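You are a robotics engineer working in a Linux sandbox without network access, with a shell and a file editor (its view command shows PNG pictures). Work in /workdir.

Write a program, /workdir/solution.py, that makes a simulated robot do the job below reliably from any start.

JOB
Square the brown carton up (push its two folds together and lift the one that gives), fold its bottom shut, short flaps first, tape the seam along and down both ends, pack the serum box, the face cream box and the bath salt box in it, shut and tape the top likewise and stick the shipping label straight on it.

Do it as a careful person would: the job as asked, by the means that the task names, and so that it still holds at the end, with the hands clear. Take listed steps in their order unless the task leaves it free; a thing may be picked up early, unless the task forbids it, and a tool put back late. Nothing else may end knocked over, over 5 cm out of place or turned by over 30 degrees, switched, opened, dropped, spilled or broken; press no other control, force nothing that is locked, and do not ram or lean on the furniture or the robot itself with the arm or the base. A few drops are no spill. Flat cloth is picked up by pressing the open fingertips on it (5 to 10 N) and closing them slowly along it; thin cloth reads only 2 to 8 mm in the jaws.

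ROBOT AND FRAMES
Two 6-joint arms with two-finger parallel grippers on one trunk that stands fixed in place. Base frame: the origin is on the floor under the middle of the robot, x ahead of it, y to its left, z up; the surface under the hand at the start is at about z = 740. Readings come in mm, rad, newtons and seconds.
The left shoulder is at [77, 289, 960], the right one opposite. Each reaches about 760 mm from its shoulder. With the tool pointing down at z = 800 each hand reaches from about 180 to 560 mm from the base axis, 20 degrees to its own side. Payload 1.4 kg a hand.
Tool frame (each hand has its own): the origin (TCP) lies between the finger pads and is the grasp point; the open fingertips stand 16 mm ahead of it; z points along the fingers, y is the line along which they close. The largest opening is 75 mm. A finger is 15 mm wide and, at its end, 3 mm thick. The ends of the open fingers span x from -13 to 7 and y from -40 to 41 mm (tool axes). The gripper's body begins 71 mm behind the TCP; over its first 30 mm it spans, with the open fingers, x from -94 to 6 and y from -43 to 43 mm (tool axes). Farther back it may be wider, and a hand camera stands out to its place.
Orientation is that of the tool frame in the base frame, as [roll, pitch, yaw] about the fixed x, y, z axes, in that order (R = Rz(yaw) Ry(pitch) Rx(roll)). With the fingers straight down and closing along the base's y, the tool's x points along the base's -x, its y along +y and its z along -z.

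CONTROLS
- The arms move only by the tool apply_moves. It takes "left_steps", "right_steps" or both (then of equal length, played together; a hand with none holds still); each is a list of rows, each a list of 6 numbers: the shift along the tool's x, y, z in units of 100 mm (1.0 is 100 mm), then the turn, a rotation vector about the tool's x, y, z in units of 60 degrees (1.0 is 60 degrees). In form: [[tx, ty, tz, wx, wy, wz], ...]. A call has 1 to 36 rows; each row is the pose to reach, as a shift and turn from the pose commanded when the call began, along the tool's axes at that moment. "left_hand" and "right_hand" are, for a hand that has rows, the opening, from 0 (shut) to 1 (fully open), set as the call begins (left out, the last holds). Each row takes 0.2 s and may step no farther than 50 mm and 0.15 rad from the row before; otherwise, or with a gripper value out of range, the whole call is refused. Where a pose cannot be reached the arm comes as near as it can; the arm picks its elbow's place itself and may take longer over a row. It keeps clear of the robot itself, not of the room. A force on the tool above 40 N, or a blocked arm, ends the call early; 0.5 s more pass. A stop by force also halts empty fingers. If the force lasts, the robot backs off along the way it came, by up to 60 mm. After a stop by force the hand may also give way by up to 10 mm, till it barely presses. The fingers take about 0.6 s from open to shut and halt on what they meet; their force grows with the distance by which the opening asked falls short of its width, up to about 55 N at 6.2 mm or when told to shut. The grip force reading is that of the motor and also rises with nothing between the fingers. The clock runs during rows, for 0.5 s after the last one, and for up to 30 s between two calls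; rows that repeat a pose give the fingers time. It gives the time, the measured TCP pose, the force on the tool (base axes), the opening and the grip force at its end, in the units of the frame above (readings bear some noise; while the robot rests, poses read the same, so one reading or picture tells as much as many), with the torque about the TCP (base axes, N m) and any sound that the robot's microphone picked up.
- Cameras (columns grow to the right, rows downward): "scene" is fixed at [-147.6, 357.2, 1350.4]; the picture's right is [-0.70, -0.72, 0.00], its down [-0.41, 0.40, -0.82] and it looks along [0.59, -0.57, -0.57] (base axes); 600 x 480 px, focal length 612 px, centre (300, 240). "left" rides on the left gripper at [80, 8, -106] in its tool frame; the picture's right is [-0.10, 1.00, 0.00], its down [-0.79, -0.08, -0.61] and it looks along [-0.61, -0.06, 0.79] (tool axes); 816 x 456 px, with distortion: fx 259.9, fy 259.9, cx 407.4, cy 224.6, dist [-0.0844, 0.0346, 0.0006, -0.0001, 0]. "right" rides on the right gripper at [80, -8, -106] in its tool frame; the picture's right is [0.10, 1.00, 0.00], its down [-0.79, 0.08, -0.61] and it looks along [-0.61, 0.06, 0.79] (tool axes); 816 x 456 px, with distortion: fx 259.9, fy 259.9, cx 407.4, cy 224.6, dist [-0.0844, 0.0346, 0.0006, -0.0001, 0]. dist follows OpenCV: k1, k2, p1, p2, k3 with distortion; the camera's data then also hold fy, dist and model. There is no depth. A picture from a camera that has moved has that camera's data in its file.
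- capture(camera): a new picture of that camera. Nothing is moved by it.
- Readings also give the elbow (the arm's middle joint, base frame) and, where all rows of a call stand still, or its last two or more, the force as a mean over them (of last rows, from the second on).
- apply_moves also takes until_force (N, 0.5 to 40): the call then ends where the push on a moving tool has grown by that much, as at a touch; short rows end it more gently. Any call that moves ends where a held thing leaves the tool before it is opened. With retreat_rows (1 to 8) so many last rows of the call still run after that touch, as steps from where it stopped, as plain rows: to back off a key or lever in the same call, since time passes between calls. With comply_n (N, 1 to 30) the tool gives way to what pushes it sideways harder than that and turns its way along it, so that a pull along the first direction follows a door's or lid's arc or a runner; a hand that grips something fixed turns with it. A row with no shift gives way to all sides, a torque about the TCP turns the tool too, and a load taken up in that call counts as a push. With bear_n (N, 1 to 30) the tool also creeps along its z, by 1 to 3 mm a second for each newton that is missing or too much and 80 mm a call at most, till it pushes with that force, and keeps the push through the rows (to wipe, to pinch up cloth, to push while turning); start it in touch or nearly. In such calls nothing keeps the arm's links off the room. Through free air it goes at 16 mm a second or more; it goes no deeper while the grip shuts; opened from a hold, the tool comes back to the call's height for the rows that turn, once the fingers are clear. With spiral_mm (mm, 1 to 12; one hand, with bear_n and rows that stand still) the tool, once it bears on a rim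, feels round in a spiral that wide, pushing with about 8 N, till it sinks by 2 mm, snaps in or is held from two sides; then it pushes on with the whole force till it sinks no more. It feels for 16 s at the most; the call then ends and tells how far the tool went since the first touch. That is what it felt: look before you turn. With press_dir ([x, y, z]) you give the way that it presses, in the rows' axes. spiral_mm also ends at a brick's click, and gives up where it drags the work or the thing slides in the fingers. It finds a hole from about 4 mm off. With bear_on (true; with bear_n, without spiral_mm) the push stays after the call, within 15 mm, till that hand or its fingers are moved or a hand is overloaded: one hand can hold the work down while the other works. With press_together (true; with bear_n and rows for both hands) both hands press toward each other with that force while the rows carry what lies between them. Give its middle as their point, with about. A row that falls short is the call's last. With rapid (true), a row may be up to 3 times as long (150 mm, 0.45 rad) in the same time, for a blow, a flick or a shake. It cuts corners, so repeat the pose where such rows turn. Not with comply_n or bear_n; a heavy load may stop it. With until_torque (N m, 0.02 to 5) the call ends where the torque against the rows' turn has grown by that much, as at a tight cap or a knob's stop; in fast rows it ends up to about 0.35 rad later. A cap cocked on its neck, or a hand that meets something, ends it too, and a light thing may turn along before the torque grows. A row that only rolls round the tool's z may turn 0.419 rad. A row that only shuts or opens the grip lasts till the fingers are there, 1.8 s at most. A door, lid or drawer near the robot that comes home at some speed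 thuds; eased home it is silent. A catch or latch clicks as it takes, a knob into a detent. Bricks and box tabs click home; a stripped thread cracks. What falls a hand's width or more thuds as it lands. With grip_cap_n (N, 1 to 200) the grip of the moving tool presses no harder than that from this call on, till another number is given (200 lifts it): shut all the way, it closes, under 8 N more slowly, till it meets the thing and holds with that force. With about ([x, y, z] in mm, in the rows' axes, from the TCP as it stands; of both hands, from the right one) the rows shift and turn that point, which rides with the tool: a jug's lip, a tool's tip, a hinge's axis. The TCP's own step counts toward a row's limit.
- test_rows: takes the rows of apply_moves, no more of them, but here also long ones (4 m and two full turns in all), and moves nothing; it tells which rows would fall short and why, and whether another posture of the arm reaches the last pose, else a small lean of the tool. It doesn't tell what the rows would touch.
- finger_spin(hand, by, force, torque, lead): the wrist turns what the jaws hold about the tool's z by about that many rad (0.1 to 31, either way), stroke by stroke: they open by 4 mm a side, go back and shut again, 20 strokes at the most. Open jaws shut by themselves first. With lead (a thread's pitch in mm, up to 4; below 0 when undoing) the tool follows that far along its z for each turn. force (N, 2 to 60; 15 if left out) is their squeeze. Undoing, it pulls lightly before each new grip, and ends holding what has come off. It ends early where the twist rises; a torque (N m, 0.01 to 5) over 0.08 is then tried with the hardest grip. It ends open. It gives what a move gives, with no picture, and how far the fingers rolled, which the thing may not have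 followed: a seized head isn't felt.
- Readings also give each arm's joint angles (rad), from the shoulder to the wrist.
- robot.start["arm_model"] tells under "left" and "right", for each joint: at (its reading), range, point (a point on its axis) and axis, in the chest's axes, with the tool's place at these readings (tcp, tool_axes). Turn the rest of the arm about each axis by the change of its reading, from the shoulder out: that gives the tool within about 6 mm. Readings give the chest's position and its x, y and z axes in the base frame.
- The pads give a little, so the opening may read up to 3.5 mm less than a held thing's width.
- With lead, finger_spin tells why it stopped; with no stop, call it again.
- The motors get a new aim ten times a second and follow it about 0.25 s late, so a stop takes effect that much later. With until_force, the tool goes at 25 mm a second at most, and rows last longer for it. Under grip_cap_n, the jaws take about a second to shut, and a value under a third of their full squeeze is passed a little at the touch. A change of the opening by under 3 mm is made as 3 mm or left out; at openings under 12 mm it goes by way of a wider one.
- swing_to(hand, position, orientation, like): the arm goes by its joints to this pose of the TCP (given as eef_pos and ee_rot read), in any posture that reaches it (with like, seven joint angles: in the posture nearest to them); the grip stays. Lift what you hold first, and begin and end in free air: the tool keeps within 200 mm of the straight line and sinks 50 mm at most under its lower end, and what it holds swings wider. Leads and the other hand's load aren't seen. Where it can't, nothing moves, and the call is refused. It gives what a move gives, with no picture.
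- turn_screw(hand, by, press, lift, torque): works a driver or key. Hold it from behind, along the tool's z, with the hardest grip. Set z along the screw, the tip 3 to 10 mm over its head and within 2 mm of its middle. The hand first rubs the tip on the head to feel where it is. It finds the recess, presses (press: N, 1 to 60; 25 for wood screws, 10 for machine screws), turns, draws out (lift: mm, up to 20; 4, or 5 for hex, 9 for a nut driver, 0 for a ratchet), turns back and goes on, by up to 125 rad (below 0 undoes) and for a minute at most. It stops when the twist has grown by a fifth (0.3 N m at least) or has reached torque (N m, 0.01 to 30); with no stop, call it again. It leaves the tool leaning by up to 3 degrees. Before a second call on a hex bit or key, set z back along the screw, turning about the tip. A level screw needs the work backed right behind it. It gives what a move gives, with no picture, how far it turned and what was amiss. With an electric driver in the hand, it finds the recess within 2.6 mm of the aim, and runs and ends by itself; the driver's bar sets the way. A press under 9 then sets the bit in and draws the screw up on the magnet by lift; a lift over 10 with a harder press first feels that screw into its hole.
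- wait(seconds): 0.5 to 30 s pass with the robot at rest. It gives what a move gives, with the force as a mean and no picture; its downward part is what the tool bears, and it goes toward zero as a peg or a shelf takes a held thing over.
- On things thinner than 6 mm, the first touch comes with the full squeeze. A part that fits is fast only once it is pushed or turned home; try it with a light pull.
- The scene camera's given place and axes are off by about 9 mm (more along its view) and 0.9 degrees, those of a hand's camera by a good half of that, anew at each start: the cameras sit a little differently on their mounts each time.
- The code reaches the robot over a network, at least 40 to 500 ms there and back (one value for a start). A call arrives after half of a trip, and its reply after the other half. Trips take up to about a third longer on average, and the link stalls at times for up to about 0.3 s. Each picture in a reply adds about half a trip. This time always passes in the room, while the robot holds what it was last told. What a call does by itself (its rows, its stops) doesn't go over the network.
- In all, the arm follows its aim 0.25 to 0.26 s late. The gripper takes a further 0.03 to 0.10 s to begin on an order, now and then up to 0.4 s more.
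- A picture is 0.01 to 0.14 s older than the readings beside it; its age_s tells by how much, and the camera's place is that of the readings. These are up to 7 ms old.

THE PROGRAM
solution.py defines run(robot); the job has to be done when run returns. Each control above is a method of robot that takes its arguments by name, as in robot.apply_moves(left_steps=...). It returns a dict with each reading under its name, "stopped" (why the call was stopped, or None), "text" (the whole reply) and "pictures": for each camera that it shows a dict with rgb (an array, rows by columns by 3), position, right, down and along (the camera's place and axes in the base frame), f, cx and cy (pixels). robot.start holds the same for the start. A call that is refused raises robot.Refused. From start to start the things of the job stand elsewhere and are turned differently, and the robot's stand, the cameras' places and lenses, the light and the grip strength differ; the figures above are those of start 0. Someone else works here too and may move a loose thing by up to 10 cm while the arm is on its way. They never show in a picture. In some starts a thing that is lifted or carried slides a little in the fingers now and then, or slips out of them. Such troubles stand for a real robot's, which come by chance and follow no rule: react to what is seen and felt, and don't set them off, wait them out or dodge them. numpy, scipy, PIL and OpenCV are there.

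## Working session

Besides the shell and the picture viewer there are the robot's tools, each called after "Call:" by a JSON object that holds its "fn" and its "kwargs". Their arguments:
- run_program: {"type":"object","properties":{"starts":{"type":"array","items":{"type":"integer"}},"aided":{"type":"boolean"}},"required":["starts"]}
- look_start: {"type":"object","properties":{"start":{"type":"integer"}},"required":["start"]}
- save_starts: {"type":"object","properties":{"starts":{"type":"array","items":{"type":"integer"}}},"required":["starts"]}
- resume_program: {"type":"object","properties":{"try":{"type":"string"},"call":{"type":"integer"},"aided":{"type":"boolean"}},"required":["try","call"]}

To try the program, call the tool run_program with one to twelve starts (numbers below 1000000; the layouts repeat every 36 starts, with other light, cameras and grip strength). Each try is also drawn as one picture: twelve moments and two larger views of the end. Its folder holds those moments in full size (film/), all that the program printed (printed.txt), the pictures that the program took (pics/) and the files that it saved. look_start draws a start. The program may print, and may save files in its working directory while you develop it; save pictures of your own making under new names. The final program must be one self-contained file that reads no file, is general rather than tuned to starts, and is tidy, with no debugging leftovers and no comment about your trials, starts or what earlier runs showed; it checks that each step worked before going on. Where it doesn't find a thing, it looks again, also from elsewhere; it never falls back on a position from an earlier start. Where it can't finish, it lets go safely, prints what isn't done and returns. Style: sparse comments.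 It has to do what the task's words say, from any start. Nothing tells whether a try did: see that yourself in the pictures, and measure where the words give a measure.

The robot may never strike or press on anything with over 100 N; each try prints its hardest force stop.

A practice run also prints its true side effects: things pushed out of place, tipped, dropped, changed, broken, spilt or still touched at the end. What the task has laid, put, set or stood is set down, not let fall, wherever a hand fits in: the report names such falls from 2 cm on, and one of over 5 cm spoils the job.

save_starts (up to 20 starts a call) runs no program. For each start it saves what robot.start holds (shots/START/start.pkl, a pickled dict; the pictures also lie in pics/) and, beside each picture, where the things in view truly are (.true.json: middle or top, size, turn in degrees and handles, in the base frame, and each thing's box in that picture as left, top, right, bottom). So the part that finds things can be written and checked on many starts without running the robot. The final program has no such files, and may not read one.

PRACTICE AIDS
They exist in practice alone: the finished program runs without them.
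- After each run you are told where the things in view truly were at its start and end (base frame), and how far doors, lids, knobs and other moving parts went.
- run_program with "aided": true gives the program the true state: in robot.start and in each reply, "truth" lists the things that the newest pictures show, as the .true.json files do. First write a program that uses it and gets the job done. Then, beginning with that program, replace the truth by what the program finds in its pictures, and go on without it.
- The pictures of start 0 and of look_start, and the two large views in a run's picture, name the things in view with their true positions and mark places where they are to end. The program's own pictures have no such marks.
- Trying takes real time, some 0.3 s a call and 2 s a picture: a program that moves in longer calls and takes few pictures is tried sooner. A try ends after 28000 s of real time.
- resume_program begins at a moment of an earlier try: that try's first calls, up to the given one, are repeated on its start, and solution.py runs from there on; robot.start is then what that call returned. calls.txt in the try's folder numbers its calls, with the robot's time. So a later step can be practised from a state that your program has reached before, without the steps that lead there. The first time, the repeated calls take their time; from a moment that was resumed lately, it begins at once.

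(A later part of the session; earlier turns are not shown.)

```bash
cd /workdir; cat lib/b2_cam.py lib/b3_find.py
```

```text
from b_motion import *


# ---------------------------------------------------------------- the hand cameras

def nominal_mount(hand):
    return pose([79.5, 7.7 * SIDE[hand], -106.0], frame([-0.6092, -0.0597 * SIDE[hand], 0.7908], [-0.0975 * SIDE[hand], 0.9952, 0.0]))


def nudge(x):
    return pose(x[:3], Rotation.from_rotvec(x[3:6]).as_matrix())


def pick_pixels(image, uv):
    flat = uv.reshape(len(uv), -1, 2).astype(np.float32)
    return cv2.remap(image, flat, None, cv2.INTER_LINEAR).reshape(uv.shape[:-1] + image.shape[2:])


class View:
    """A hand camera's picture, with the arms as they stood."""

    def __init__(self, picture, arm, other):
        self.rgb, self.arm, self.q, self.opening = picture["rgb"], arm, arm.q, arm.opening
        self.log = cv2.GaussianBlur(np.log(self.rgb.astype(np.float32) + 8), (0, 0), 0.8)
        self.K = np.array([[picture["f"], 0, picture["cx"]], [0, picture.get("fy", picture["f"]), picture["cy"]], [0, 0, 1.0]])
        self.dist = np.array(picture.get("dist", np.zeros(5)), float)
        self.blockers, self.outlines = other.balls(other.q), False
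        self.place(arm.at @ arm.mount)

    def place(self, T):
        """Sets the camera's pose and masks both hands."""
        self.T, self.eye = T, T[:3, 3]
        mask = np.zeros(self.rgb.shape[:2], np.uint8)
        B = hand_balls(self.opening)[:, :3]
        body = np.array([[x, y, z] for x in (-60, 8) for y in (-38, 38) for z in (-75, -105)])
        for part in (B[0:22:2], B[1:22:2], body):
            cv2.fillConvexPoly(mask, cv2.convexHull(self.pixels(put(inv(self.arm.mount), part)).astype(np.int32)), 1)
        mask |= cv2.dilate(mask, np.ones((91, 91))) & (self.rgb[..., 0] < 92)
        for *centre, radius in self.blockers:
            ray = put(inv(T), centre)
            if ray[2] > max(radius + 15, 0.4 * np.linalg.norm(ray)):
                rim = ray + (radius + 10) * heading(np.arange(0, 360, 45)) @ frame(ray, Y + 0.01).T
                cv2.fillConvexPoly(mask, self.pixels(rim).astype(np.int32), 1)
        mask[[0, -1]] = mask[:, [0, -1]] = 1
        self.free = 1 - cv2.dilate(mask, np.ones((9, 9)))

    def pixels(self, local):
        n = np.clip(local[..., :2] / np.maximum(local[..., 2:], 1e-3), -3, 3)
        r2 = dot(n, n)[..., None]
        k1, k2, p1, p2, _ = self.dist
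        n = n * (1 + k1 * r2 + k2 * r2 * r2 + 2 * (n @ [p2, p1])[..., None]) + r2 * [p2, p1]
        return n * self.K.diagonal()[:2] + self.K[:2, 2]

    def project(self, P):
        return self.pixels((P - self.eye) @ self.T[:3, :3])

    def local_rays(self, uv):
        n = cv2.undistortPointsIter(np.asarray(uv, float).reshape(-1, 1, 2), self.K, self.dist, None, None, (3, 20, 1e-6))
        return unit(np.c_[n.reshape(-1, 2), np.ones(len(n))])

    def filtered(self, kind):
        """The view without dark print ("plain"), or with colour alone ("tint"), which shows only outlines."""
        view = copy.copy(self)
        if kind == "plain":
            view.log = cv2.morphologyEx(self.log, cv2.MORPH_CLOSE, cv2.getStructuringElement(cv2.MORPH_ELLIPSE, (9, 9)))
        if kind == "tint":
            view.log, view.outlines = 1.5 * (self.log - self.log.mean(-1, keepdims=True)), True
        return view

    def shows(self, P, solids=(), own=()):
        """Which points lie in the picture and behind neither a hand nor a solid."""
        seen = (pick_pixels(self.free, self.project(P)) > 0) & ((P - self.eye) @ self.T[:3, 2] > 20)
        for i, (T, half) in enumerate([*own, *solids]):
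            eye, way = put(inv(T), self.eye), (P - self.eye) @ T[:3, :3] + 1e-9
            ends = np.sort([(-half - eye) / way, (half - eye) / way], 0)
            first, last = ends[0].max(-1), ends[1].min(-1)
            behind = (first > 1 - 6 / np.linalg.norm(way, axis=-1)) & (i >= len(own) or not self.outlines)
            seen &= (first > last) | (last < 0) | behind
        return seen

    def edges_near(self, P, D, reach):
        """For pieces P +- D of a model's edges: the likeliest edge pixel within reach mm, its normal and strength."""
        uv, along = self.project(P), (self.project(P + D) - self.project(P - D)) / 2
        normal = unit(along[:, ::-1] * [-1, 1] + 1e-9)
        across = np.maximum(reach * self.K[0, 0] / np.linalg.norm(P - self.eye, axis=1), 2.5)[:, None] * np.linspace(-1, 1, 25)
        grid = uv[:, None, None] + across[..., None, None] * normal[:, None, None] + np.linspace(-0.8, 0.8, 5)[:, None] * along[:, None, None]
        step = np.linalg.norm((pick_pixels(self.log, grid + normal[:, None, None]) - pick_pixels(self.log, grid - normal[:, None, None])).mean(2), axis=-1)
        before, here, after = step[:, :-2], step[:, 1:-1], step[:, 2:]
        worth = (here >= before) * (here > after) * here / (here + 0.12)
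        k, rows = np.argmax(worth * np.exp(-0.7 * np.linspace(-1, 1, 23) ** 2), 1), np.arange(len(P))
        peak = np.clip(0.5 * (before - after) / np.minimum(before + after - 2 * here, -1e-6), -1, 1)[rows, k]
        return uv + ((k - 11 + peak) * across[:, 13])[:, None] * normal, normal, worth[rows, k]

    def from_above(self, xs, ys, z):
        """The picture on a level plane, as (red, blue, brightness) against the table's colour, and where it is valid."""
        P = np.stack(np.broadcast_arrays(xs[:, None], ys[None], z), -1).astype(np.float32)
        steep = self.eye[2] - z > 0.4 * np.linalg.norm(P - self.eye, axis=-1)
        colour = (pick_pixels(self.log, self.project(P)) - self.arm.wood) @ np.array([[1, 0, 0], [-1, -1, 1], [0, 1, 0]], np.float32)
        return colour, self.shows(P) & steep


def features(view):
    grey = cv2.cvtColor(view.rgb, cv2.COLOR_RGB2GRAY)
    points, codes = cv2.SIFT_create(1500, contrastThreshold=0.01, edgeThreshold=12).detectAndCompute(grey, view.free)
    return view.local_rays([k.pt for k in points]), np.sqrt(codes / codes.sum(1, keepdims=True))


def skewness(a, b, t):
    """By what angle rays a and b, from eyes t apart, miss each other, and its weight."""
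    at, bt = np.cross(a, t), np.cross(b, t)
    weight = 1 / np.sqrt(dot(at, at) + dot(bt, bt) + 100.0)
    return dot(a, bt) * weight, weight


def meeting(a, b, t):
    """How far along the rays a and b they come nearest."""
    c = dot(a, b)
    return np.stack([dot(a, t) - c * dot(b, t), c * dot(a, t) - dot(b, t)]) / np.maximum(1 - c * c, 1e-6)


class Calibration:
    """Joint offsets, arm bases and camera mounts, from features that the views share."""

    SPREAD = np.r_[[0.035] * 6, 8, 8, 8, 0.01, 0.01, 1e-4, 7, 7, 7, 0.01, 0.01, 0.01]
    SLACK = np.r_[[0.7] * 3, [0.0015] * 3]

    def __init__(self, views):
        self.views, self.features = views, [features(v) for v in views]
        self.x = np.zeros(36 + 6 * len(views))
        self.spread = np.r_[self.SPREAD, self.SPREAD, np.tile(self.SLACK, len(views))]

    def arm_model(self, hand, x):
        x, at = x[18 * HANDS.index(hand):][:18], pose(root(hand))
        return at @ nudge(x[6:12]) @ inv(at), x[:6], nominal_mount(hand) @ nudge(x[12:])

    def poses(self, x):
        model = {h: self.arm_model(h, x) for h in HANDS}
        T = np.array([model[v.arm.hand][0] @ fk(v.arm.hand, v.q + model[v.arm.hand][1]) @ model[v.arm.hand][2] for v in self.views])
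        slack = x[36:].reshape(-1, 6)
        return pose(T[:, :3, 3] + slack[:, :3], Rotation.from_rotvec(slack[:, 3:]).as_matrix() @ T[:, :3, :3])

    def match(self, gate, ratio):
        T, found = self.poses(self.x), []
        for i, j in itertools.combinations(range(len(T)), 2):
            (a, A), (b, B) = self.features[i], self.features[j]
            like = A @ B.T
            k = like.argmax(1)
            rows = np.arange(len(k))
            mutual, best = like.argmax(0)[k] == rows, like[rows, k]
            like[rows, k] = 0
            a, b = a, b[k]
            wa, wb, t = a @ T[i, :3, :3].T, b @ T[j, :3, :3].T, T[j, :3, 3] - T[i, :3, 3]
            far = meeting(wa, wb, t)
            keep = mutual & (1 - best < ratio ** 2 * (1 - like.max(1))) & (np.abs(skewness(wa, wb, t)[0]) < gate)
            keep &= ((far > 60) & (far < 2500)).all(0) | (dot(wa, wb) > np.cos(gate))
            found.append(np.c_[np.tile([i, j], (keep.sum(), 1)), a[keep], b[keep]])
        found = np.concatenate(found)
        self.i, self.j, self.a, self.b = found[:, 0].astype(int), found[:, 1].astype(int), found[:, 2:5], found[:, 5:]

    def rays(self, T):
        return spun(T[self.i], self.a), spun(T[self.j], self.b), T[self.j, :3, 3] - T[self.i, :3, 3]

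    def step(self, scale):
        T, n = self.poses(self.x), len(self.views)
        a, b, t = self.rays(T)
        self.miss, weight = skewness(a, b, t)
        shift = np.cross(a, b)
        J = np.zeros((len(a), n, 6))
        rows = np.arange(len(a))
        J[rows, self.i] = np.c_[-shift, np.cross(a, np.cross(b, t))] * weight[:, None]
        J[rows, self.j] = np.c_[shift, np.cross(b, np.cross(t, a))] * weight[:, None]
        trust = 1 / (1 + (self.miss / scale) ** 2) / max(scale, 0.004)
        J = J.reshape(len(a), -1) * trust[:, None]
        moved = np.array([self.poses(self.x + 1e-5 * e) for e in np.eye(len(self.x))[:36]])
        D = np.concatenate([moved[..., :3, 3] - T[:, :3, 3], rotvec(moved[..., :3, :3] @ np.swapaxes(T[:, :3, :3], 1, 2))], -1)
        D = np.r_[D.reshape(36, -1) / 1e-5, np.eye(6 * n)]
        self.x -= np.linalg.solve(D @ (J.T @ J) @ D.T + np.diag(self.spread ** -2), D @ (J.T @ (self.miss * trust)) + self.x / self.spread ** 2)

    def solve(self):
        self.match(0.2, 0.75)
        for scale in np.geomspace(0.06, 0.003, 16):
            self.step(scale)
        self.match(0.012, 0.85)
        for scale in (0.005, 0.004, 0.003, 0.003, 0.002, 0.002):
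            self.step(scale)

    def apply(self, level=np.eye(4)):
        """Hands the result, moved by level, to the arms and views. Gives the points that were seen well."""
        T = level @ self.poses(self.x)
        for view, camera in zip(self.views, T):
            base, view.arm.offset, view.arm.mount = self.arm_model(view.arm.hand, self.x)
            view.arm.base = level @ base
            view.place(camera)
        a, b, t = self.rays(T)
        far = meeting(a, b, t)
        good = (np.abs(self.miss) < 0.003) & (far.min(0) > 60) & (far.max(0) < 3000 * np.linalg.norm(np.cross(a, b), axis=1))
        return (T[self.i, :3, 3] + far[0][:, None] * a)[good]
from b2_cam import *


# ---------------------------------------------------------------- finding things

TINTS = dict(teal=(-0.72, 0.2), pink=(0.16, 0.33), yellow=(-0.04, -0.47), white=(-0.15, 0.22), red=(0.69, 0.2))


def placed(p, z=TABLE):
    return pose([p[0], p[1], z], rot(Z, p[2]))


def loop(points):
    return np.stack([points, np.roll(points, 1, 0)], 1)


def rectangle(x0, x1, y0, y1, z):
    return loop(np.array([[x0, y0, z], [x1, y0, z], [x1, y1, z], [x0, y1, z]], float))


def circle(x, y, z, radius):
    return loop([x, y, z] + radius / 0.987 * heading(np.arange(0, 360, 22.5)))


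def block(x0, x1, y0, y1, z0, z1):
    """The edges and the solid of a cuboid."""
    top, foot = rectangle(x0, x1, y0, y1, z1), rectangle(x0, x1, y0, y1, z0)
    low, high = np.array([x0, y0, z0]), np.array([x1, y1, z1])
    return np.r_[top, np.stack([top[:, 0], foot[:, 0]], 1), foot], box((low + high) / 2, np.eye(3), (high - low) / 2 - 0.5)


def patch(tint, weight, xs, ys, z):
    return [(tint, weight / len(xs) / len(ys), x, y, z) for x in xs for y in ys]


class Shape:
    """A rigid thing on the table: its edges, its solids and its coloured patches. Its state is (x, y, yaw)."""

    spread = np.array([30.0, 30, 20])

    def __init__(self, edges, solids=(), patches=(), period=360, look=None):
        self.local, self.patches, self.period, self.look = (np.array(edges, float), list(solids)), patches, period, look

    def parts(self, p):
        return self.local

    def model(self, p):
        T, (edges, solids) = placed(p), self.parts(p)
        return put(T, edges), [(T @ S, half) for S, half in solids]


def pieces(edges, counts=None):
    """Edges cut into pieces: their middles, their half vectors, and how many each edge gave."""
    way = edges[:, 1] - edges[:, 0]
    counts = np.ceil(np.linalg.norm(way, axis=1) / 22).astype(int) if counts is None else counts
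    edge = np.repeat(np.arange(len(edges)), counts)
    at = (np.arange(len(edge)) - (np.cumsum(counts) - counts)[edge] + 0.5) / counts[edge]
    return edges[edge, 0] + at[:, None] * way[edge], (way / counts[:, None] / 2)[edge], counts


def fit(views, model, p, spread, solids=(), reaches=(12, 8, 5, 3.5)):
    """Moves a model's edges onto those in the pictures. Gives its state, the share that was found, and their number."""
    start = p = np.array(p, float)
    counts = pieces(model(p)[0])[2]
    for reach in reaches:
        edges, own = model(p)
        P, D, _ = pieces(edges, counts)
        moved = np.array([pieces(model(p + 0.01 * e)[0], counts)[0] for e in np.diag(spread)])
        rows = []
        for v in views:
            seen = v.shows(P, solids, own)
            if seen.any():
                at, normal, worth = v.edges_near(P[seen], D[seen], reach)
                mm = np.linalg.norm(P[seen] - v.eye, axis=1) / v.K[0, 0]
                miss = dot(v.project(P[seen]) - at, normal) * mm
                slope = (dot(v.project(moved[:, seen]) - at, normal) * mm - miss) / 0.01
                rows.append(np.c_[miss, worth, np.hypot(0.7 * mm, 1.0), slope.T])
        if not rows:
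            return start, 0.0, 0
        rows = np.concatenate(rows)
        (miss, worth, noise), J, step = rows[:, :3].T, rows[:, 3:], np.zeros(len(p))
        for _ in range(5):
            weight = worth / noise ** 2 / (1 + ((miss + J @ step) / (0.3 * reach)) ** 2) ** 2
            step = -np.linalg.solve(J.T * weight @ J + np.eye(len(p)), J.T @ (weight * miss) + (p - start) / spread)
        p = p + step * spread
    found = np.minimum(worth / 0.4, 1) * np.exp(-0.5 * ((miss + J @ step) / noise) ** 2)
    return p, found.mean(), len(found)


def top_view(views, xs, ys, z, tints=()):
    """Means over the views, on a level plane: each tint's likelihood, and the edges as (cos, sin) of twice their angle."""
    total, count = 0.0, 0.0
    for v in views:
        colour, valid = v.from_above(xs, ys, z)
        gx, gy = np.gradient(colour, axis=(0, 1))
        strength = np.sqrt(dot(gx, gx) + dot(gy, gy))
        layers = [k / (strength + 1e-3) / (strength + 0.04) for k in (dot(gx, gx) - dot(gy, gy), 2 * dot(gx, gy))]
        for tint in tints:
            off = np.maximum(colour[..., 2] + 0.8, 0) / 2 if tint == "dark" else np.linalg.norm(colour[..., :2] - np.float32(TINTS[tint]), axis=-1)
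            layers.append(np.exp(-0.5 * (off / 0.13) ** 2))
        total, count = total + np.array(layers) * valid, count + valid
    return [cv2.GaussianBlur(k.astype(np.float32), (0, 0), 1.5) for k in total / (count + 0.3)]


def search(views, shape, p, span, turn, best=3):
    """The likeliest states of a shape within span mm (in x and y) and turn degrees of p."""
    P, D, _ = pieces(shape.parts(p)[0])
    level = np.abs(unit(D)[:, 2]) < 0.1
    if turn > 90:
        level &= P[:, 2] > P[:, 2].max() - 12
    else:
        level &= np.any([v.shows(put(placed(p), P), shape.model(p)[1]) for v in views], 0)
    P, normal = P[level], np.arctan2(D[level, 0], -D[level, 1])
    tints = sorted({t[0] for t in shape.patches})
    spots = np.r_[P, np.reshape([t[2:] for t in shape.patches], (-1, 3))]
    heights = spots[:, 2].max() - 10 * np.round((spots[:, 2].max() - spots[:, 2]) / 10 - 0.25)
    res, size = 2.5, np.linalg.norm(spots[:, :2], axis=1).max(initial=0)
    border, (nx, ny) = int(size / res) + 2, (np.broadcast_to(span, 2) / res).astype(int)
    xs, ys = (p[i] + res * np.arange(-n - border, n + border + 1) for i, n in enumerate((nx, ny)))
    maps = {z: top_view(views, xs, ys, TABLE + z, tints) for z in set(heights)}
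    turn = min(turn, shape.period / 2)
    yaws = p[2] + np.linspace(-turn, turn, 2 * int(np.radians(turn) * size / 7) + 3)
    score = np.zeros((len(yaws), 2 * nx + 1, 2 * ny + 1), np.float32)
    for total, yaw in zip(score, yaws):
        cells = np.round(spots @ rot(Z, yaw).T / res).astype(int) + border
        terms = [[(0, np.cos(a) / len(P)), (1, np.sin(a) / len(P))] for a in 2 * (normal + np.radians(yaw))]
        terms += [[(2 + tints.index(t[0]), t[1])] for t in shape.patches]
        for (i, j, _), z, term in zip(cells, heights, terms):
            for layer, weight in term:
                total += np.float32(weight) * maps[z][layer][i:i + 2 * nx + 1, j:j + 2 * ny + 1]
    found = []
    for _ in range(best):
        k, i, j = np.unravel_index(score.argmax(), score.shape)
        found.append((np.r_[xs[i + border], ys[j + border], yaws[k], p[3:]], score[k, i, j]))
        score[np.abs(wrap(yaws - yaws[k], shape.period)) < 12, max(i - 5, 0):i + 6, max(j - 5, 0):j + 7] = -1
    return found


SIZES = {"serum box": np.array([110.0, 38, 38]), "bath salt box": np.array([85.0, 50, 32]), "face cream box": np.array([56.0, 56, 41])}


def box_shape(name, tint):
    a, b, h = SIZES[name] * [0.5, 0.5, 1]
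    edges, solid = block(-a, a, -b, b, 0, h)
    patches = patch(tint, 1, np.linspace(6 - a, a - 6, 6), np.linspace(6 - b, b - 6, 4), h)
    patches += patch(tint, -0.5, [-a - 22, a + 22], [-b, 0, b], h) + patch(tint, -0.5, [-a, 0, a], [-b - 22, b + 22], h)
    return Shape(edges, [solid], patches, 90 if a == b else 180, "tint")


def flat_shape():
    edges = [[[260, -50, 12], [260, 50, 12]], [[-110, -50, 5], [-110, 50, 5]]]
    for s in (-1, 1):
        edges += [[[44, 126 * s, 12], [256, 126 * s, 12]], [[-106, 122 * s, 5], [36, 122 * s, 11]], [[43, 55 * s, 12], [43, 124 * s, 12]],
                  [[37, 55 * s, 11], [37, 120 * s, 11]], [[257, 55 * s, 12], [257, 124 * s, 12]], [[-107, 55 * s, 5], [-107, 120 * s, 5]]]
    return Shape(edges)


def gun_shape():
    edges, solid = block(-152, -32.5, -28.5, -6, 12.5, 45.5)
    patches = patch("red", 0.6, [18, 37, 56], [-11, 8, 27], 52) + patch("red", 0.6, range(-145, -35, 15), [-25, -9], 29)
    return Shape(np.r_[circle(37.3, 7.8, 52, 37), circle(37.3, 7.8, 52, 54), edges], [solid],
                 patches + patch("red", -0.5, range(-145, -35, 15), [-45, 11], 29), 360, "tint")


def label_shape():
    """Its x points from the free end into the feeder."""
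    return Shape(rectangle(-57, 57, -38, 38, 75), [],
                 patch("white", 0.7, range(-50, 51, 20), [-33, -11, 11, 33], 75) + patch("dark", 0.3, range(-15, 16, 15), [-48, 48], 75), 180, "plain")


SHAPES = {"flat carton": flat_shape(), "gun": gun_shape(), "label": label_shape(), "serum box": box_shape("serum box", "teal"),
          "bath salt box": box_shape("bath salt box", "yellow"), "face cream box": box_shape("face cream box", "pink")}

SURVEY = np.radians([[-18, 8, 90, 77, 88, -18], [48, -7, 147, 45, 145, -54], [15, 44, 69, 69, 125, -108], [19, 2, 125, 33, 59, -100],
                     [-53, 3, 141, 49, 27, 103], [5, 43, 74, 64, 55, 109], [27, -7, 155, -26, 88, 99], [3, 14, 80, 64, 91, 3],
                     [28, 17, 79, 73, 96, 28]])
OUTLINES = {"flat carton": ([75, 0, 6], [185, 126, 6]), "gun": ([0, 0, 28], [155, 65, 28]), "label": ([14, 0, 38], [74, 60, 38]),
            **{name: (size * Z / 2, size / 2) for name, size in SIZES.items()}}


def outline(name, p):
    middle, half = OUTLINES[name]
    return placed(p) @ pose(middle), np.array(half, float)


def find(views, name, near, span, turn, solids=()):
    """A thing's state, and how well the pictures bear it out."""
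    shape = SHAPES[name]
    plain = [v.filtered(shape.look) for v in views]
    p, score = search(views if shape.look == "tint" else plain, shape, np.array(near, float), span, turn, 1)[0]
    p, share, count = fit(plain, shape.model, p, shape.spread, solids, (10, 7, 5, 3.5))
    if name == "label":
        p[2] = wrap(p[2], 180)
    return p, share, count, score


def balance(views):
    """Takes each camera's colour of the table."""
    xs, ys = np.arange(300, 700, 10.0), np.arange(-500, 200, 10.0)
    for arm in {v.arm for v in views}:
        seen = [colour[valid] for colour, valid in (v.from_above(xs, ys, TABLE) for v in views if v.arm is arm)]
        red, blue, green = np.median([np.median(c, 0) for c in seen if len(c) > 100], 0)
        arm.wood = arm.wood + np.float32([red + green, green, blue + green])


def levelling(views, places):
    """The move of the whole calibration that puts the things on a level table at its height."""
    tilt = lambda x: pose([450, -150, TABLE + x[0]], rot(X, x[1]) @ rot(Y, x[2])) @ pose([-450, 150, -TABLE])

    def model(x):
        parts = [SHAPES[name].model(p) for name, p in zip(places, x[3:].reshape(-1, 3))]
        return put(tilt(x), np.concatenate([e for e, _ in parts])), [(tilt(x) @ T, half) for _, solids in parts for T, half in solids]

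    x = fit(views, model, np.r_[0, 0, 0, np.ravel(list(places.values()))], np.r_[8, 0.6, 0.6, [10] * 3 * len(places)], (), (10, 7, 5, 3.5, 3.5))[0]
    return inv(tilt(x))


def front_edge(views):
    """The table's edge toward the robot: its x at y = 0, and its direction."""
    xs, ys = np.arange(120, 380, 2.0), np.arange(-600, 300, 2.0)
    across = top_view(views, xs, ys, TABLE)[0]
    slopes = np.linspace(-0.06, 0.06, 25)
    score = np.array([pick_pixels(across, np.stack(np.broadcast_arrays(np.arange(len(ys)), np.arange(len(xs))[:, None] + k * ys / 2), -1)).mean(1) for k in slopes])
    k, i = np.unravel_index(score.argmax(), score.shape)
    return xs[i], slopes[k], score.max()


def clutter(views, cloud, known, edge):
    """Boxes round whatever else stands on the table."""
    res = 5.0
    xs, ys = np.arange(edge + 20, 1000, res), np.arange(-750, 600, res)
    tiles = [v.from_above(xs, ys, TABLE + 10) for v in views]
    odd = sum(valid * (np.linalg.norm(c[..., :2], axis=-1) > 0.13) for c, valid in tiles) / (sum(valid for _, valid in tiles) + 0.5) > 0.6
    cells = np.stack(np.broadcast_arrays(xs[:, None], ys[None], TABLE + 5, 25.0), -1)[..., None, :]
    odd = cv2.morphologyEx((odd & (clearance(cells, known) > 0)).astype(np.uint8), cv2.MORPH_OPEN, np.ones((3, 3)))
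    count, labels = cv2.connectedComponents(cv2.morphologyEx(odd, cv2.MORPH_CLOSE, np.ones((5, 5))))
    boxes = []
    for k in range(1, count):
        if (labels == k).sum() * res ** 2 > 9000:
            (x, y), size, yaw = cv2.minAreaRect(cells[labels == k][:, 0, :2].astype(np.float32))
            T, half = box([x, y, TABLE], rot(Z, yaw), np.r_[np.array(size) / 2 + 5, 400])
            heights = cloud[box_gap(np.c_[cloud, 0 * cloud[:, 0]], T, half) < 0, 2] - TABLE
            half[2] = max(90, 1.3 * np.percentile(heights, 90) if len(heights) > 20 else 0)
            boxes.append((T, half))
    return boxes
```

```bash
cd /workdir; cat lib/c_flaps.py lib/d_tape.py lib/e_look.py
```

```text
from b_motion import *


# ---------------------------------------------------------------- the carton

OPPOSITE = dict(L="R", R="L", F="B", B="F")
FOLDER = dict(L="left", B="left", R="right", F="right")
LONG_ANGLES = np.array([-3.0, 15, 30, 45, 65, 88])
SHORT_ANGLES = np.array([0.0, 25, 50, 75, 100, 128])


class Carton:
    """The carton standing on the table. Its upper flaps are L, R (short) and F, B (long); 0 is upright, 90 shut."""

    def __init__(self, centre, yaw, rim):
        self.centre, self.yaw, self.rim = np.array(centre[:2], float), yaw, rim
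        self.angle = dict.fromkeys("LRFB", 0.0)

    @property
    def u(self):
        return heading(self.yaw)

    @property
    def v(self):
        return heading(self.yaw + 90)

    def point(self, u, v, up=0.0):
        return np.r_[self.centre, self.rim + up] + u * self.u + v * self.v

    def hinge(self, name):
        """Middle of the hinge, the way out, and half the hinge's length."""
        out = dict(L=-self.u, R=self.u, F=-self.v, B=self.v)[name]
        far, below, half = (111.7, 4, 73) if name in "LR" else (76.7, 0, 110)
        return self.point(0, 0, -below) + far * out, out, half

    def flap_axes(self, name, angle):
        """Direction from the hinge to the free edge, and the outer normal."""
        out, a = self.hinge(name)[1], np.radians(np.asarray(angle, float))[..., None]
        return np.cos(a) * Z - np.sin(a) * out, np.cos(a) * out + np.sin(a) * Z

    def flap(self, name, angle=None):
        at, _, half = self.hinge(name)
        d, n = self.flap_axes(name, self.angle[name] if angle is None else angle)
        return box(at + 37.5 * d, frame(n, d), [37.5, half, 2])

    def wall(self, name):
        at, out, half = self.hinge(name)
        height = (at[2] - TABLE) / 2
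        return box(at - height * Z, frame(out, Z), [height, half + 2, 2])

    def parts(self, but=""):
        return [self.wall(k) for k in "LRFB" if k.lower() not in but] + [self.flap(k) for k in "LRFB" if k not in but]

    def bulk(self):
        top = self.rim + 75 * max(np.cos(np.radians(min(self.angle[k], 90))) for k in "LRFB")
        return [box(np.r_[self.centre, (top + TABLE) / 2], rot(Z, self.yaw), [113.5, 78.5, (top - TABLE) / 2])] + \
            [self.flap(k) for k in "LRFB" if self.angle[k] < -4]


def crease_moment(angle, half):
    """About what a flap takes to bend, in N mm."""
    return half * np.interp(angle, [0, 16, 50, 120], [0, 2.1, 3.0, 3.4])


class Ways:
    """Candidate tool paths (candidates x keys) of one arm, scored by their worst margin; 1 is ample."""

    def __init__(self, arm, T, opening=0.0, held=True):
        q, room = arm.solve(T)
        keep = np.argsort(-room.min(1))[:max(int((room.min(1) > 0.08).sum()), 10)]
        self.arm, self.T, self.index = arm, T[keep], keep
        self.balls = arm.balls(q[keep], opening, held)
        self.margins = {"reach": room[keep].min(1) / 0.25, "trunk": clearance(self.balls[..., :-3, :], TRUNK).min(1) / 25}
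        self.bonus = -0.12 * np.abs(q[keep, 0] - arm.aim).max(-1)

    def clear(self, name, boxes, mm, keys=slice(None), first=0):
        self.margins[name] = clearance(self.balls[:, keys, first:], boxes).min(1) / mm
        return self.prune()

    def slope(self, touched, keys, give=0.0):
        """The fingers have to stand off what their tips touch."""
        far = np.minimum(np.linalg.norm(hand_balls(0)[4:, :3] - TIP, axis=1), 70)
        gaps = [box_gap(self.balls[:, k, 4:4 + len(far)], *b) / far for k, b in zip(keys, touched)]
        self.margins["slope"] = (np.min(gaps, (0, 2)) + give) / 0.25
        return self.prune()

    def score(self):
        M = np.array(list(self.margins.values()))
        return np.minimum(M.min(0), 1.3) + 0.2 * np.minimum(M, 2).mean(0) + self.bonus

    def prune(self, count=600):
        keep = np.argsort(-self.score())[:count]
        self.T, self.balls, self.index, self.bonus = self.T[keep], self.balls[keep], self.index[keep], self.bonus[keep]
        self.margins = {k: m[keep] for k, m in self.margins.items()}
        return self

    def margin(self, i=0):
        return min(m[i] for m in self.margins.values())


def best_pair(a, b, keys=(-1,)):
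    """The best two ways of the two arms that keep apart."""
    ia, ib = (np.unique(np.geomspace(1, len(w.T), 36).astype(int) - 1) for w in (a, b))
    A, B = (w.balls[i][:, [min(k, w.T.shape[1] - 1) for k in keys], ::2] for w, i in ((a, ia), (b, ib)))
    gap = np.array([ball_gap(one, B).min(1) for one in A])
    sa, sb = a.score()[ia][:, None], b.score()[ib][None]
    i, j = np.unravel_index(np.argmax(np.minimum(np.minimum(sa, sb), (gap - 15) / 22) + 0.3 * (sa + sb)), gap.shape)
    if DEBUG: print('   pair gap', gap[i, j].round(), [{k: round(float(m[n]), 1) for k, m in w.margins.items()} for w, n in ((a, ia[i]), (b, ib[j]))])
    if min(a.margin(ia[i]), b.margin(ib[j]), gap[i, j]) < 0:
        raise Failed("the hands cannot get at the flaps")
    return a.T[ia[i]], b.T[ib[j]]

DEBUG = True
POINTING = orientations(-Z, 96)


def fingertip_paths(points, normals, turns=None, facing=0.15):
    """Poses of shut fingers whose tips touch a surface at the points, in all orientations that face it."""
    R = POINTING[:, None] if turns is None else (turns[:, None] @ POINTING[None, :, None]).reshape(-1, len(points), 3, 3)
    R = np.broadcast_to(R, (len(R), len(points), 3, 3))
    R = R[(dot(R[..., 2], normals) < -facing).all(1)]
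    tips = TIP_CORNERS @ np.swapaxes(R, -1, -2)
    middle = tips.mean(2)
    sunk = dot(tips, normals[:, None]).min(-1) - dot(middle, normals)
    return pose(points - middle - sunk[..., None] * normals, R)


class Folder(Mover):
    things = {}

    def room(self, *but):
        return TOP + [b for name, b in self.things.items() if name not in but]

    def spread(self, carton, angle):
        """Bends both long flaps outward, so that the short ones pass between them."""
        ways, angles = {}, np.array([0.0, 0.0, angle])
        for name in "BF":
            at, out, _ = carton.hinge(name)
            d, n = carton.flap_axes(name, angles)
            T = fingertip_paths(at + 56 * d - 2 * n, -n, facing=-0.25)
            T[:, 0, :3, 3] += 36 * Z - 18 * out
            w = Ways(self.arms[FOLDER[name]], T).slope([carton.flap(name, a) for a in angles[1:]], (1, 2), 0.3)
            ways[name] = w.clear("carton", carton.parts(name), 15).clear("room", self.room(), 25)
        paths = dict(zip("BF", best_pair(ways["B"], ways["F"], (0, 1))))
        self.travel(self.room() + carton.bulk(), dict.fromkeys(HANDS, 0), **{FOLDER[k]: T[0] for k, T in paths.items()})
        out = {k: carton.hinge(k)[1] for k in paths}
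        self.go(mm=14, hold=3, **{FOLDER[k]: [shifted(T[0], -36 * Z), T[1], (T[2], 4.5 * out[k])] for k, T in paths.items()})
        self.show('spread')
        self.go(**{FOLDER[k]: [shifted(T[1], -10 * out[k]), T[0]] for k, T in paths.items()})
        carton.angle.update(F=0.6 * angle + 8, B=0.6 * angle + 8)

    def bend(self, carton, paths, angles, force, step, mm=14.0):
        """Bends two opposite flaps along paths, in steps that take up what the soft arms lag."""
        now, force = dict.fromkeys(paths, angles[0]), dict.fromkeys(paths, force)
        normal = lambda k, angle: carton.flap_axes(k, angle)[1]
        for _ in range(12):
            least = min(now.values())
            if least > angles[-1] - 6:
                return
            target = min(least + step(least), angles[-1])
            at = np.interp(target, angles, np.arange(len(angles)) - 1e-6)
            aims = {k: blend(T[int(at)], T[int(at) + 1], at % 1) for k, T in paths.items()}
            self.go(mm=mm, **{FOLDER[k]: (T, -force[k] * normal(k, (target + now[k]) / 2)) for k, T in aims.items()})
            for k, T in aims.items():
                arm = self.arms[FOLDER[k]]
                now[k] = target - np.degrees((put(arm.at, TIP) - put(T, TIP)) @ normal(k, target) / 60)
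                force[k] = np.clip(-arm.exerted() @ normal(k, now[k]) + 0.5, 3, 11)
            self.show(f"{target:.0f} "+str({k:(round(now[k]),round(float(force[k]),1)) for k in now}))
        raise Failed("the flaps do not bend")

    def long_ways(self, carton):
        aside = dict(B=[-22, -22, -22, -22, -25, -30], F=[-16, -16, -16, -16, -13, -8])
        ways = {}
        for name in "BF":
            at, out, _ = carton.hinge(name)
            d, n = carton.flap_axes(name, LONG_ANGLES)
            turns = rot(np.cross(out, Z), np.array([0.1, 0.25, 0.4])[:, None] * (LONG_ANGLES - LONG_ANGLES[-1]))
            w = Ways(self.arms[FOLDER[name]], fingertip_paths(at + np.outer(aside[name], carton.u) + 61 * d + 2 * n, n, turns, 0.05))
            w.bonus -= 0.6 * np.maximum(-w.T[:, 1, :3, 2] @ out - 0.45, 0)
            w.slope([carton.flap(name, a) for a in LONG_ANGLES], range(len(LONG_ANGLES)))
            ways[name] = w.clear("carton", carton.parts("BF"), 12, first=4).clear("room", self.room(), 25, [0, -1])
        return ways

    def fold_long(self, carton):
        """Both hands crease the long flaps together, so that their pushes balance."""
        paths = dict(zip("BF", best_pair(*self.long_ways(carton).values(), (-3, -1))))
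        self.travel(self.room() + carton.bulk(), dict.fromkeys(HANDS, 0),
                    **{FOLDER[k]: shifted(T[0], (24 - 1.2 * min(carton.angle[k], -5)) * carton.hinge(k)[1]) for k, T in paths.items()})
        self.go(mm=14, **{FOLDER[k]: T[0] for k, T in paths.items()})
        self.bend(carton, paths, LONG_ANGLES, 4.5, lambda a: 16 + max(a - 35, 0) / 2)
        self.go(**{FOLDER[k]: [T[4], T[3], shifted(T[2], 35 * Z)] for k, T in paths.items()})
        carton.angle.update(F=45.0, B=45.0)

    def short_ways(self, carton):
        grid = np.array(list(itertools.product((-12, 0, 12, 24, 36), (-8, 0, 8, 16), (-12, -6, 0, 6, 12), (-14, 0, 14), (-34, -24))), float)
        first, final, pitch, twist, aside = grid.T
        ways = {}
        for name in "LR":
            at, out, _ = carton.hinge(name)
            d, n = carton.flap_axes(name, SHORT_ANGLES)
            lean = first[:, None] + (final - first)[:, None] * SHORT_ANGLES / SHORT_ANGLES[-1]
            R = rot(Z, twist)[:, None] @ rot(np.cross(Z, out), lean) @ rot(out, pitch)[:, None] @ frame(-Z, -carton.v)
            outward = np.sign(R[0, 0, :, 1] @ out)
            tips = np.tile(at + 55 * d + 3.5 * n, (len(grid), 1, 1))
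            tips[:, -1] = at - 15 * out - 38 * Z - 29 * outward * R[:, -1, :, 1]
            T = pose(tips + aside[:, None, None] * carton.v - R @ (TIP - 39 * outward * Y), R)
            w = Ways(self.arms[FOLDER[name]], T, 75)
            w.bonus -= 0.01 * (np.abs(twist) + np.abs(final) + 2 * np.maximum(-first, 0))[w.index]
            ways[name] = w.clear("flaps", [carton.flap(k, -12) for k in "FB"], 14).clear("room", self.room(), 25, [0, -1])
            ways[name].grid = grid
        return ways

    def fold_short(self, carton):
        """Each open hand bends a short flap in with its inner finger, then pinches it toward its wall."""
        paths = dict(zip("LR", best_pair(*self.short_ways(carton).values(), (-3, -2))))
        normals = {k: carton.flap_axes(k, SHORT_ANGLES)[1] for k in paths}
        push = np.interp(SHORT_ANGLES, [0, 25, 100, 128], [0, 3.2, 4.2, 3.5])[:, None]
        self.travel(self.room() + carton.bulk(), dict.fromkeys(HANDS, 75), **{FOLDER[k]: shifted(T[0], 22 * normals[k][0]) for k, T in paths.items()})
        self.go(mm=12, **{FOLDER[k]: list(zip(T, -push * normals[k])) + [(T[-1], -2 * Z)] for k, T in paths.items()})
        self.show('in')
        self.go(grips=dict.fromkeys(HANDS, 17), hold=6, options=dict(grip_cap_n=200))
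        self.show('pinched'); self.snap('scene'); self.tell()
        self.go(grips=dict.fromkeys(HANDS, 75), **{FOLDER[k]: [T[-1], T[-1], T[-1], T[-2], shifted(T[1], 40 * Z)] for k, T in paths.items()})
        carton.angle.update(L=91.0, R=91.0)
from c_flaps import *


# ---------------------------------------------------------------- the tape gun

ROLLER, ROLLER_RADIUS = np.array([141.5, -50.5, 29.0]), 12.0
GUN_BALLS = np.array([[141.5, -50.5, 29, 24], [118, -26, 29, 26], [-45, -17, 29, 21], [-90, -17, 29, 21], [-138, -17, 29, 21]] +
                     [[*(26 * heading(a) + [36.5, 9, 29]), 32] for a in range(0, 360, 72)])


def gun_grasp(flipped, along=-55.0, tilt=15.0):
    R = rot(Y, -tilt) @ frame(-Z, -X)
    return pose([along, -17, 22], R @ rot(Z, 180 * flipped))


def gun_at(roller, way, pitch):
    """The gun's pose with its handle raised by pitch degrees from the way that it travels."""
    b = np.radians(np.asarray(pitch, float))[..., None]
    R = frame(np.cross(Z, way), -np.cos(b) * way - np.sin(b) * Z)
    return pose(roller - R @ ROLLER, R)


class Taper(Folder):
    def take_gun(self, gun, grasp, boxes):
        T = gun @ grasp
        self.travel(self.room() + boxes, dict(right=62), right=shifted(T, -75 * T[:3, 2]))
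        del self.things["gun"]
        self.go(mm=25, right=T)
        self.go(grips=dict(right=0), hold=3, options=dict(grip_cap_n=200))
        self.grasp = grasp
        D = inv(grasp)
        self.right.hold(np.c_[put(D, GUN_BALLS[:, :3]), GUN_BALLS[:, 3]], 5.0, put(D, [10, 0, 25]), put(D, ROLLER))
        self.go(mm=25, right=shifted(T, 90 * Z))

    def put_gun(self, gun, boxes):
        T = gun @ self.grasp
        self.travel(boxes, right=shifted(T, 70 * Z))
        self.go(mm=14, hold=1, right=[shifted(T, 12 * Z), (T, -2 * Z)])
        self.right.release()
        self.go(rows=2, right=T)
        self.go(grips=dict(right=62), hold=2)
        self.go(right=shifted(T, -75 * T[:3, 2]))
        self.things["gun"] = gun @ pose([0, 0, 30]), np.array([155.0, 65, 30])

    def gun_balls(self, poses):
        return self.right.balls(self.right.solve(np.array(poses))[0])

    def hold_ways(self, carton, run):
        grid = np.array(list(itertools.product((1, -1), (20, 30, 40, 50), (-6, 0, 6), (-12, 0, 12))), float)
        flip, lean, side, twist = grid.T
        R = rot(Z, twist) @ rot(-carton.v, lean) @ rot(carton.u, side) @ frame(-Z, flip[:, None] * carton.u)
        w = Ways(self.left, pose(carton.point(-68, 0) + np.array([62, 5])[:, None] * Z - (R @ TIP)[:, None], R[:, None]), 30)
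        w.bonus -= (0.04 * np.abs(side) + 0.02 * np.abs(twist) + 0.01 * lean)[w.index]
        w.margins["gun"] = np.min([ball_gap(w.balls[:, 1], one) for one in self.gun_balls(run)], 0) / 45
        w.grid = grid
        return w.clear("room", self.room(), 25)

    def hold_shut(self, carton, run):
        """The left hand presses both long flaps down, a finger on each, clear of the gun's run."""
        w = self.hold_ways(carton, run)
        above, down = w.T[0]
        if DEBUG: print('   hold', w.grid[w.index[0]], {k: round(float(m[0]), 1) for k, m in w.margins.items()})
        self.travel(self.room() + carton.bulk(), dict(left=72), left=above)
        self.go(mm=10, left=[(blend(above, down, 0.4), -4 * Z), (down, -12 * Z)])
        self.go(grips=dict(left=26), hold=2, left=(down, -14 * Z))
        carton.angle.update(F=90.0, B=90.0)

    def beside_ways(self, carton, run):
        """Where the left hand can press on the far flap while the gun passes through the poses of run."""
        T = np.concatenate([fingertip_paths(carton.point(u, 57, 3)[None], Z[None], facing=0.6) for u in (-75, -45, -15)])
        w = Ways(self.left, T)
        w.margins["gun"] = np.min([ball_gap(w.balls[:, 0], one) for one in self.gun_balls(run)], 0) / 32
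        w.bonus += -0.5 * w.T[:, 0, 2, 2] - 0.3 * apart(w.T[:, 0], self.left.goal)[1]
        w.slope([carton.flap("B", 90)], [0]).clear("room", self.room(), 25)
        if DEBUG: print('   beside', {k: round(float(m[0]), 1) for k, m in w.margins.items()}, (np.c_[carton.u, carton.v, Z].T @ np.c_[w.T[0, 0, :3, 2], w.T[0, 0, :3, 3] - carton.point(0, 0)]).round(2).tolist())
        return w

    def tape_run(self, carton, grasp):
        """The roller's way in legs of (along the carton, height over the rim, pitch, push along, push down)."""
        legs = dict(near=[(160, -58, 85, 0, 0)],
                    up=[(130, -58, 85, 0, 0), (125.5, -58, 85, -5, 0), (125.5, -58, 85, -5, 0), (125.5, -5, 85, -4.5, -1)],
                    over=[(124, 9, 85, -3, -1.5), (119, 18, 85, -1, -1), (106, 18, 85, -0.5, 0), (100, 15, 85, -0.5, 5), (45, 15, 88, -0.5, 8)],
                    along=[(-30, 15, 70, 0, 8), (-100, 15, 44, 0, 7), (-110, 15, 42, 0, 5), (-120, 15, 42, -1, 2.5), (-132, 13, 42, -1, 0)],
                    off=[(-133, -8, 41, 0, 0)],
                    down=[(-125.5, -8, 41, 4.5, 0), (-125.5, -8, 41, 4.5, 0), (-125.5, -70, 41, 4.5, 0)],
                    cut=[(-125.5, up, pitch, 4.5, 0) for up, pitch in ((-70, 50), (-70, 55), (-69, 59), (-66, 62), (-60, 65))],
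                    away=[(-165, -50, 55, 0, 0)])
        return {k: [(gun_at(carton.point(u, 0, up - 1), -carton.u, pitch) @ grasp, along * carton.u - down * Z) for u, up, pitch, along, down in leg]
                for k, leg in legs.items()}

    def tape(self, carton):
        run = self.tape_run(carton, self.grasp)
        poses = lambda *legs: [T for leg in legs for T, _ in run[leg]]
        self.hold_shut(carton, poses("up", "over"))
        self.travel(self.room() + carton.bulk(), right=poses("near")[0]); self.roller(carton)
        for leg in ("up", "over"):
            self.go(mm=10, right=run[leg]); self.show(leg); self.roller(carton)
        press, T = self.beside_ways(carton, poses("over")[-1:] + poses("along", "down", "cut")).T[0, 0], self.left.goal
        self.go(mm=10, left=[T, shifted(T, 22 * Z)])
        self.go(grips=dict(left=0), left=shifted(press, 22 * Z))
        self.go(mm=10, rows=2, left=[press, (press, -12 * Z)]); self.show('beside'); self.snap('scene'); self.tell()
        for leg in ("along", "off", "down"):
            self.go(mm=10, right=run[leg]); self.show(leg); self.roller(carton)
        self.heard = ""
        for key in run["cut"]:
            self.go(right=key); self.roller(carton)
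            if "snap" in self.heard:
                break
        self.go(mm=14, right=run["away"])
        self.go(left=[press, shifted(press, 35 * Z)])
from d_tape import *

GAZE = unit([-0.3, 0.0, 0.95])


class Looker(Taper):
    def viewpoint(self, hand, target, side, boxes, spread=25, far=(200, 260, 330)):
        arm = self.arms[hand]
        R = POINTING[dot(POINTING @ GAZE, -unit(side)) > np.cos(np.radians(spread))]
        T = np.concatenate([pose(target - R @ (d * GAZE + [80, 0, -106]), R) for d in far])
        w = Ways(arm, T[:, None], arm.width)
        w.bonus += 2 * dot(w.T[:, 0, :3, :3] @ GAZE, -unit(side))
        other = self.arms[OTHER[hand]]
        w.margins["other"] = ball_gap(w.balls[:, 0], other.balls(other.aim)) / 50
        w.clear("room", boxes, 30)
        if DEBUG: print('   view', {k: round(float(m[0]), 1) for k, m in w.margins.items()})
        return w.T[0, 0]
```

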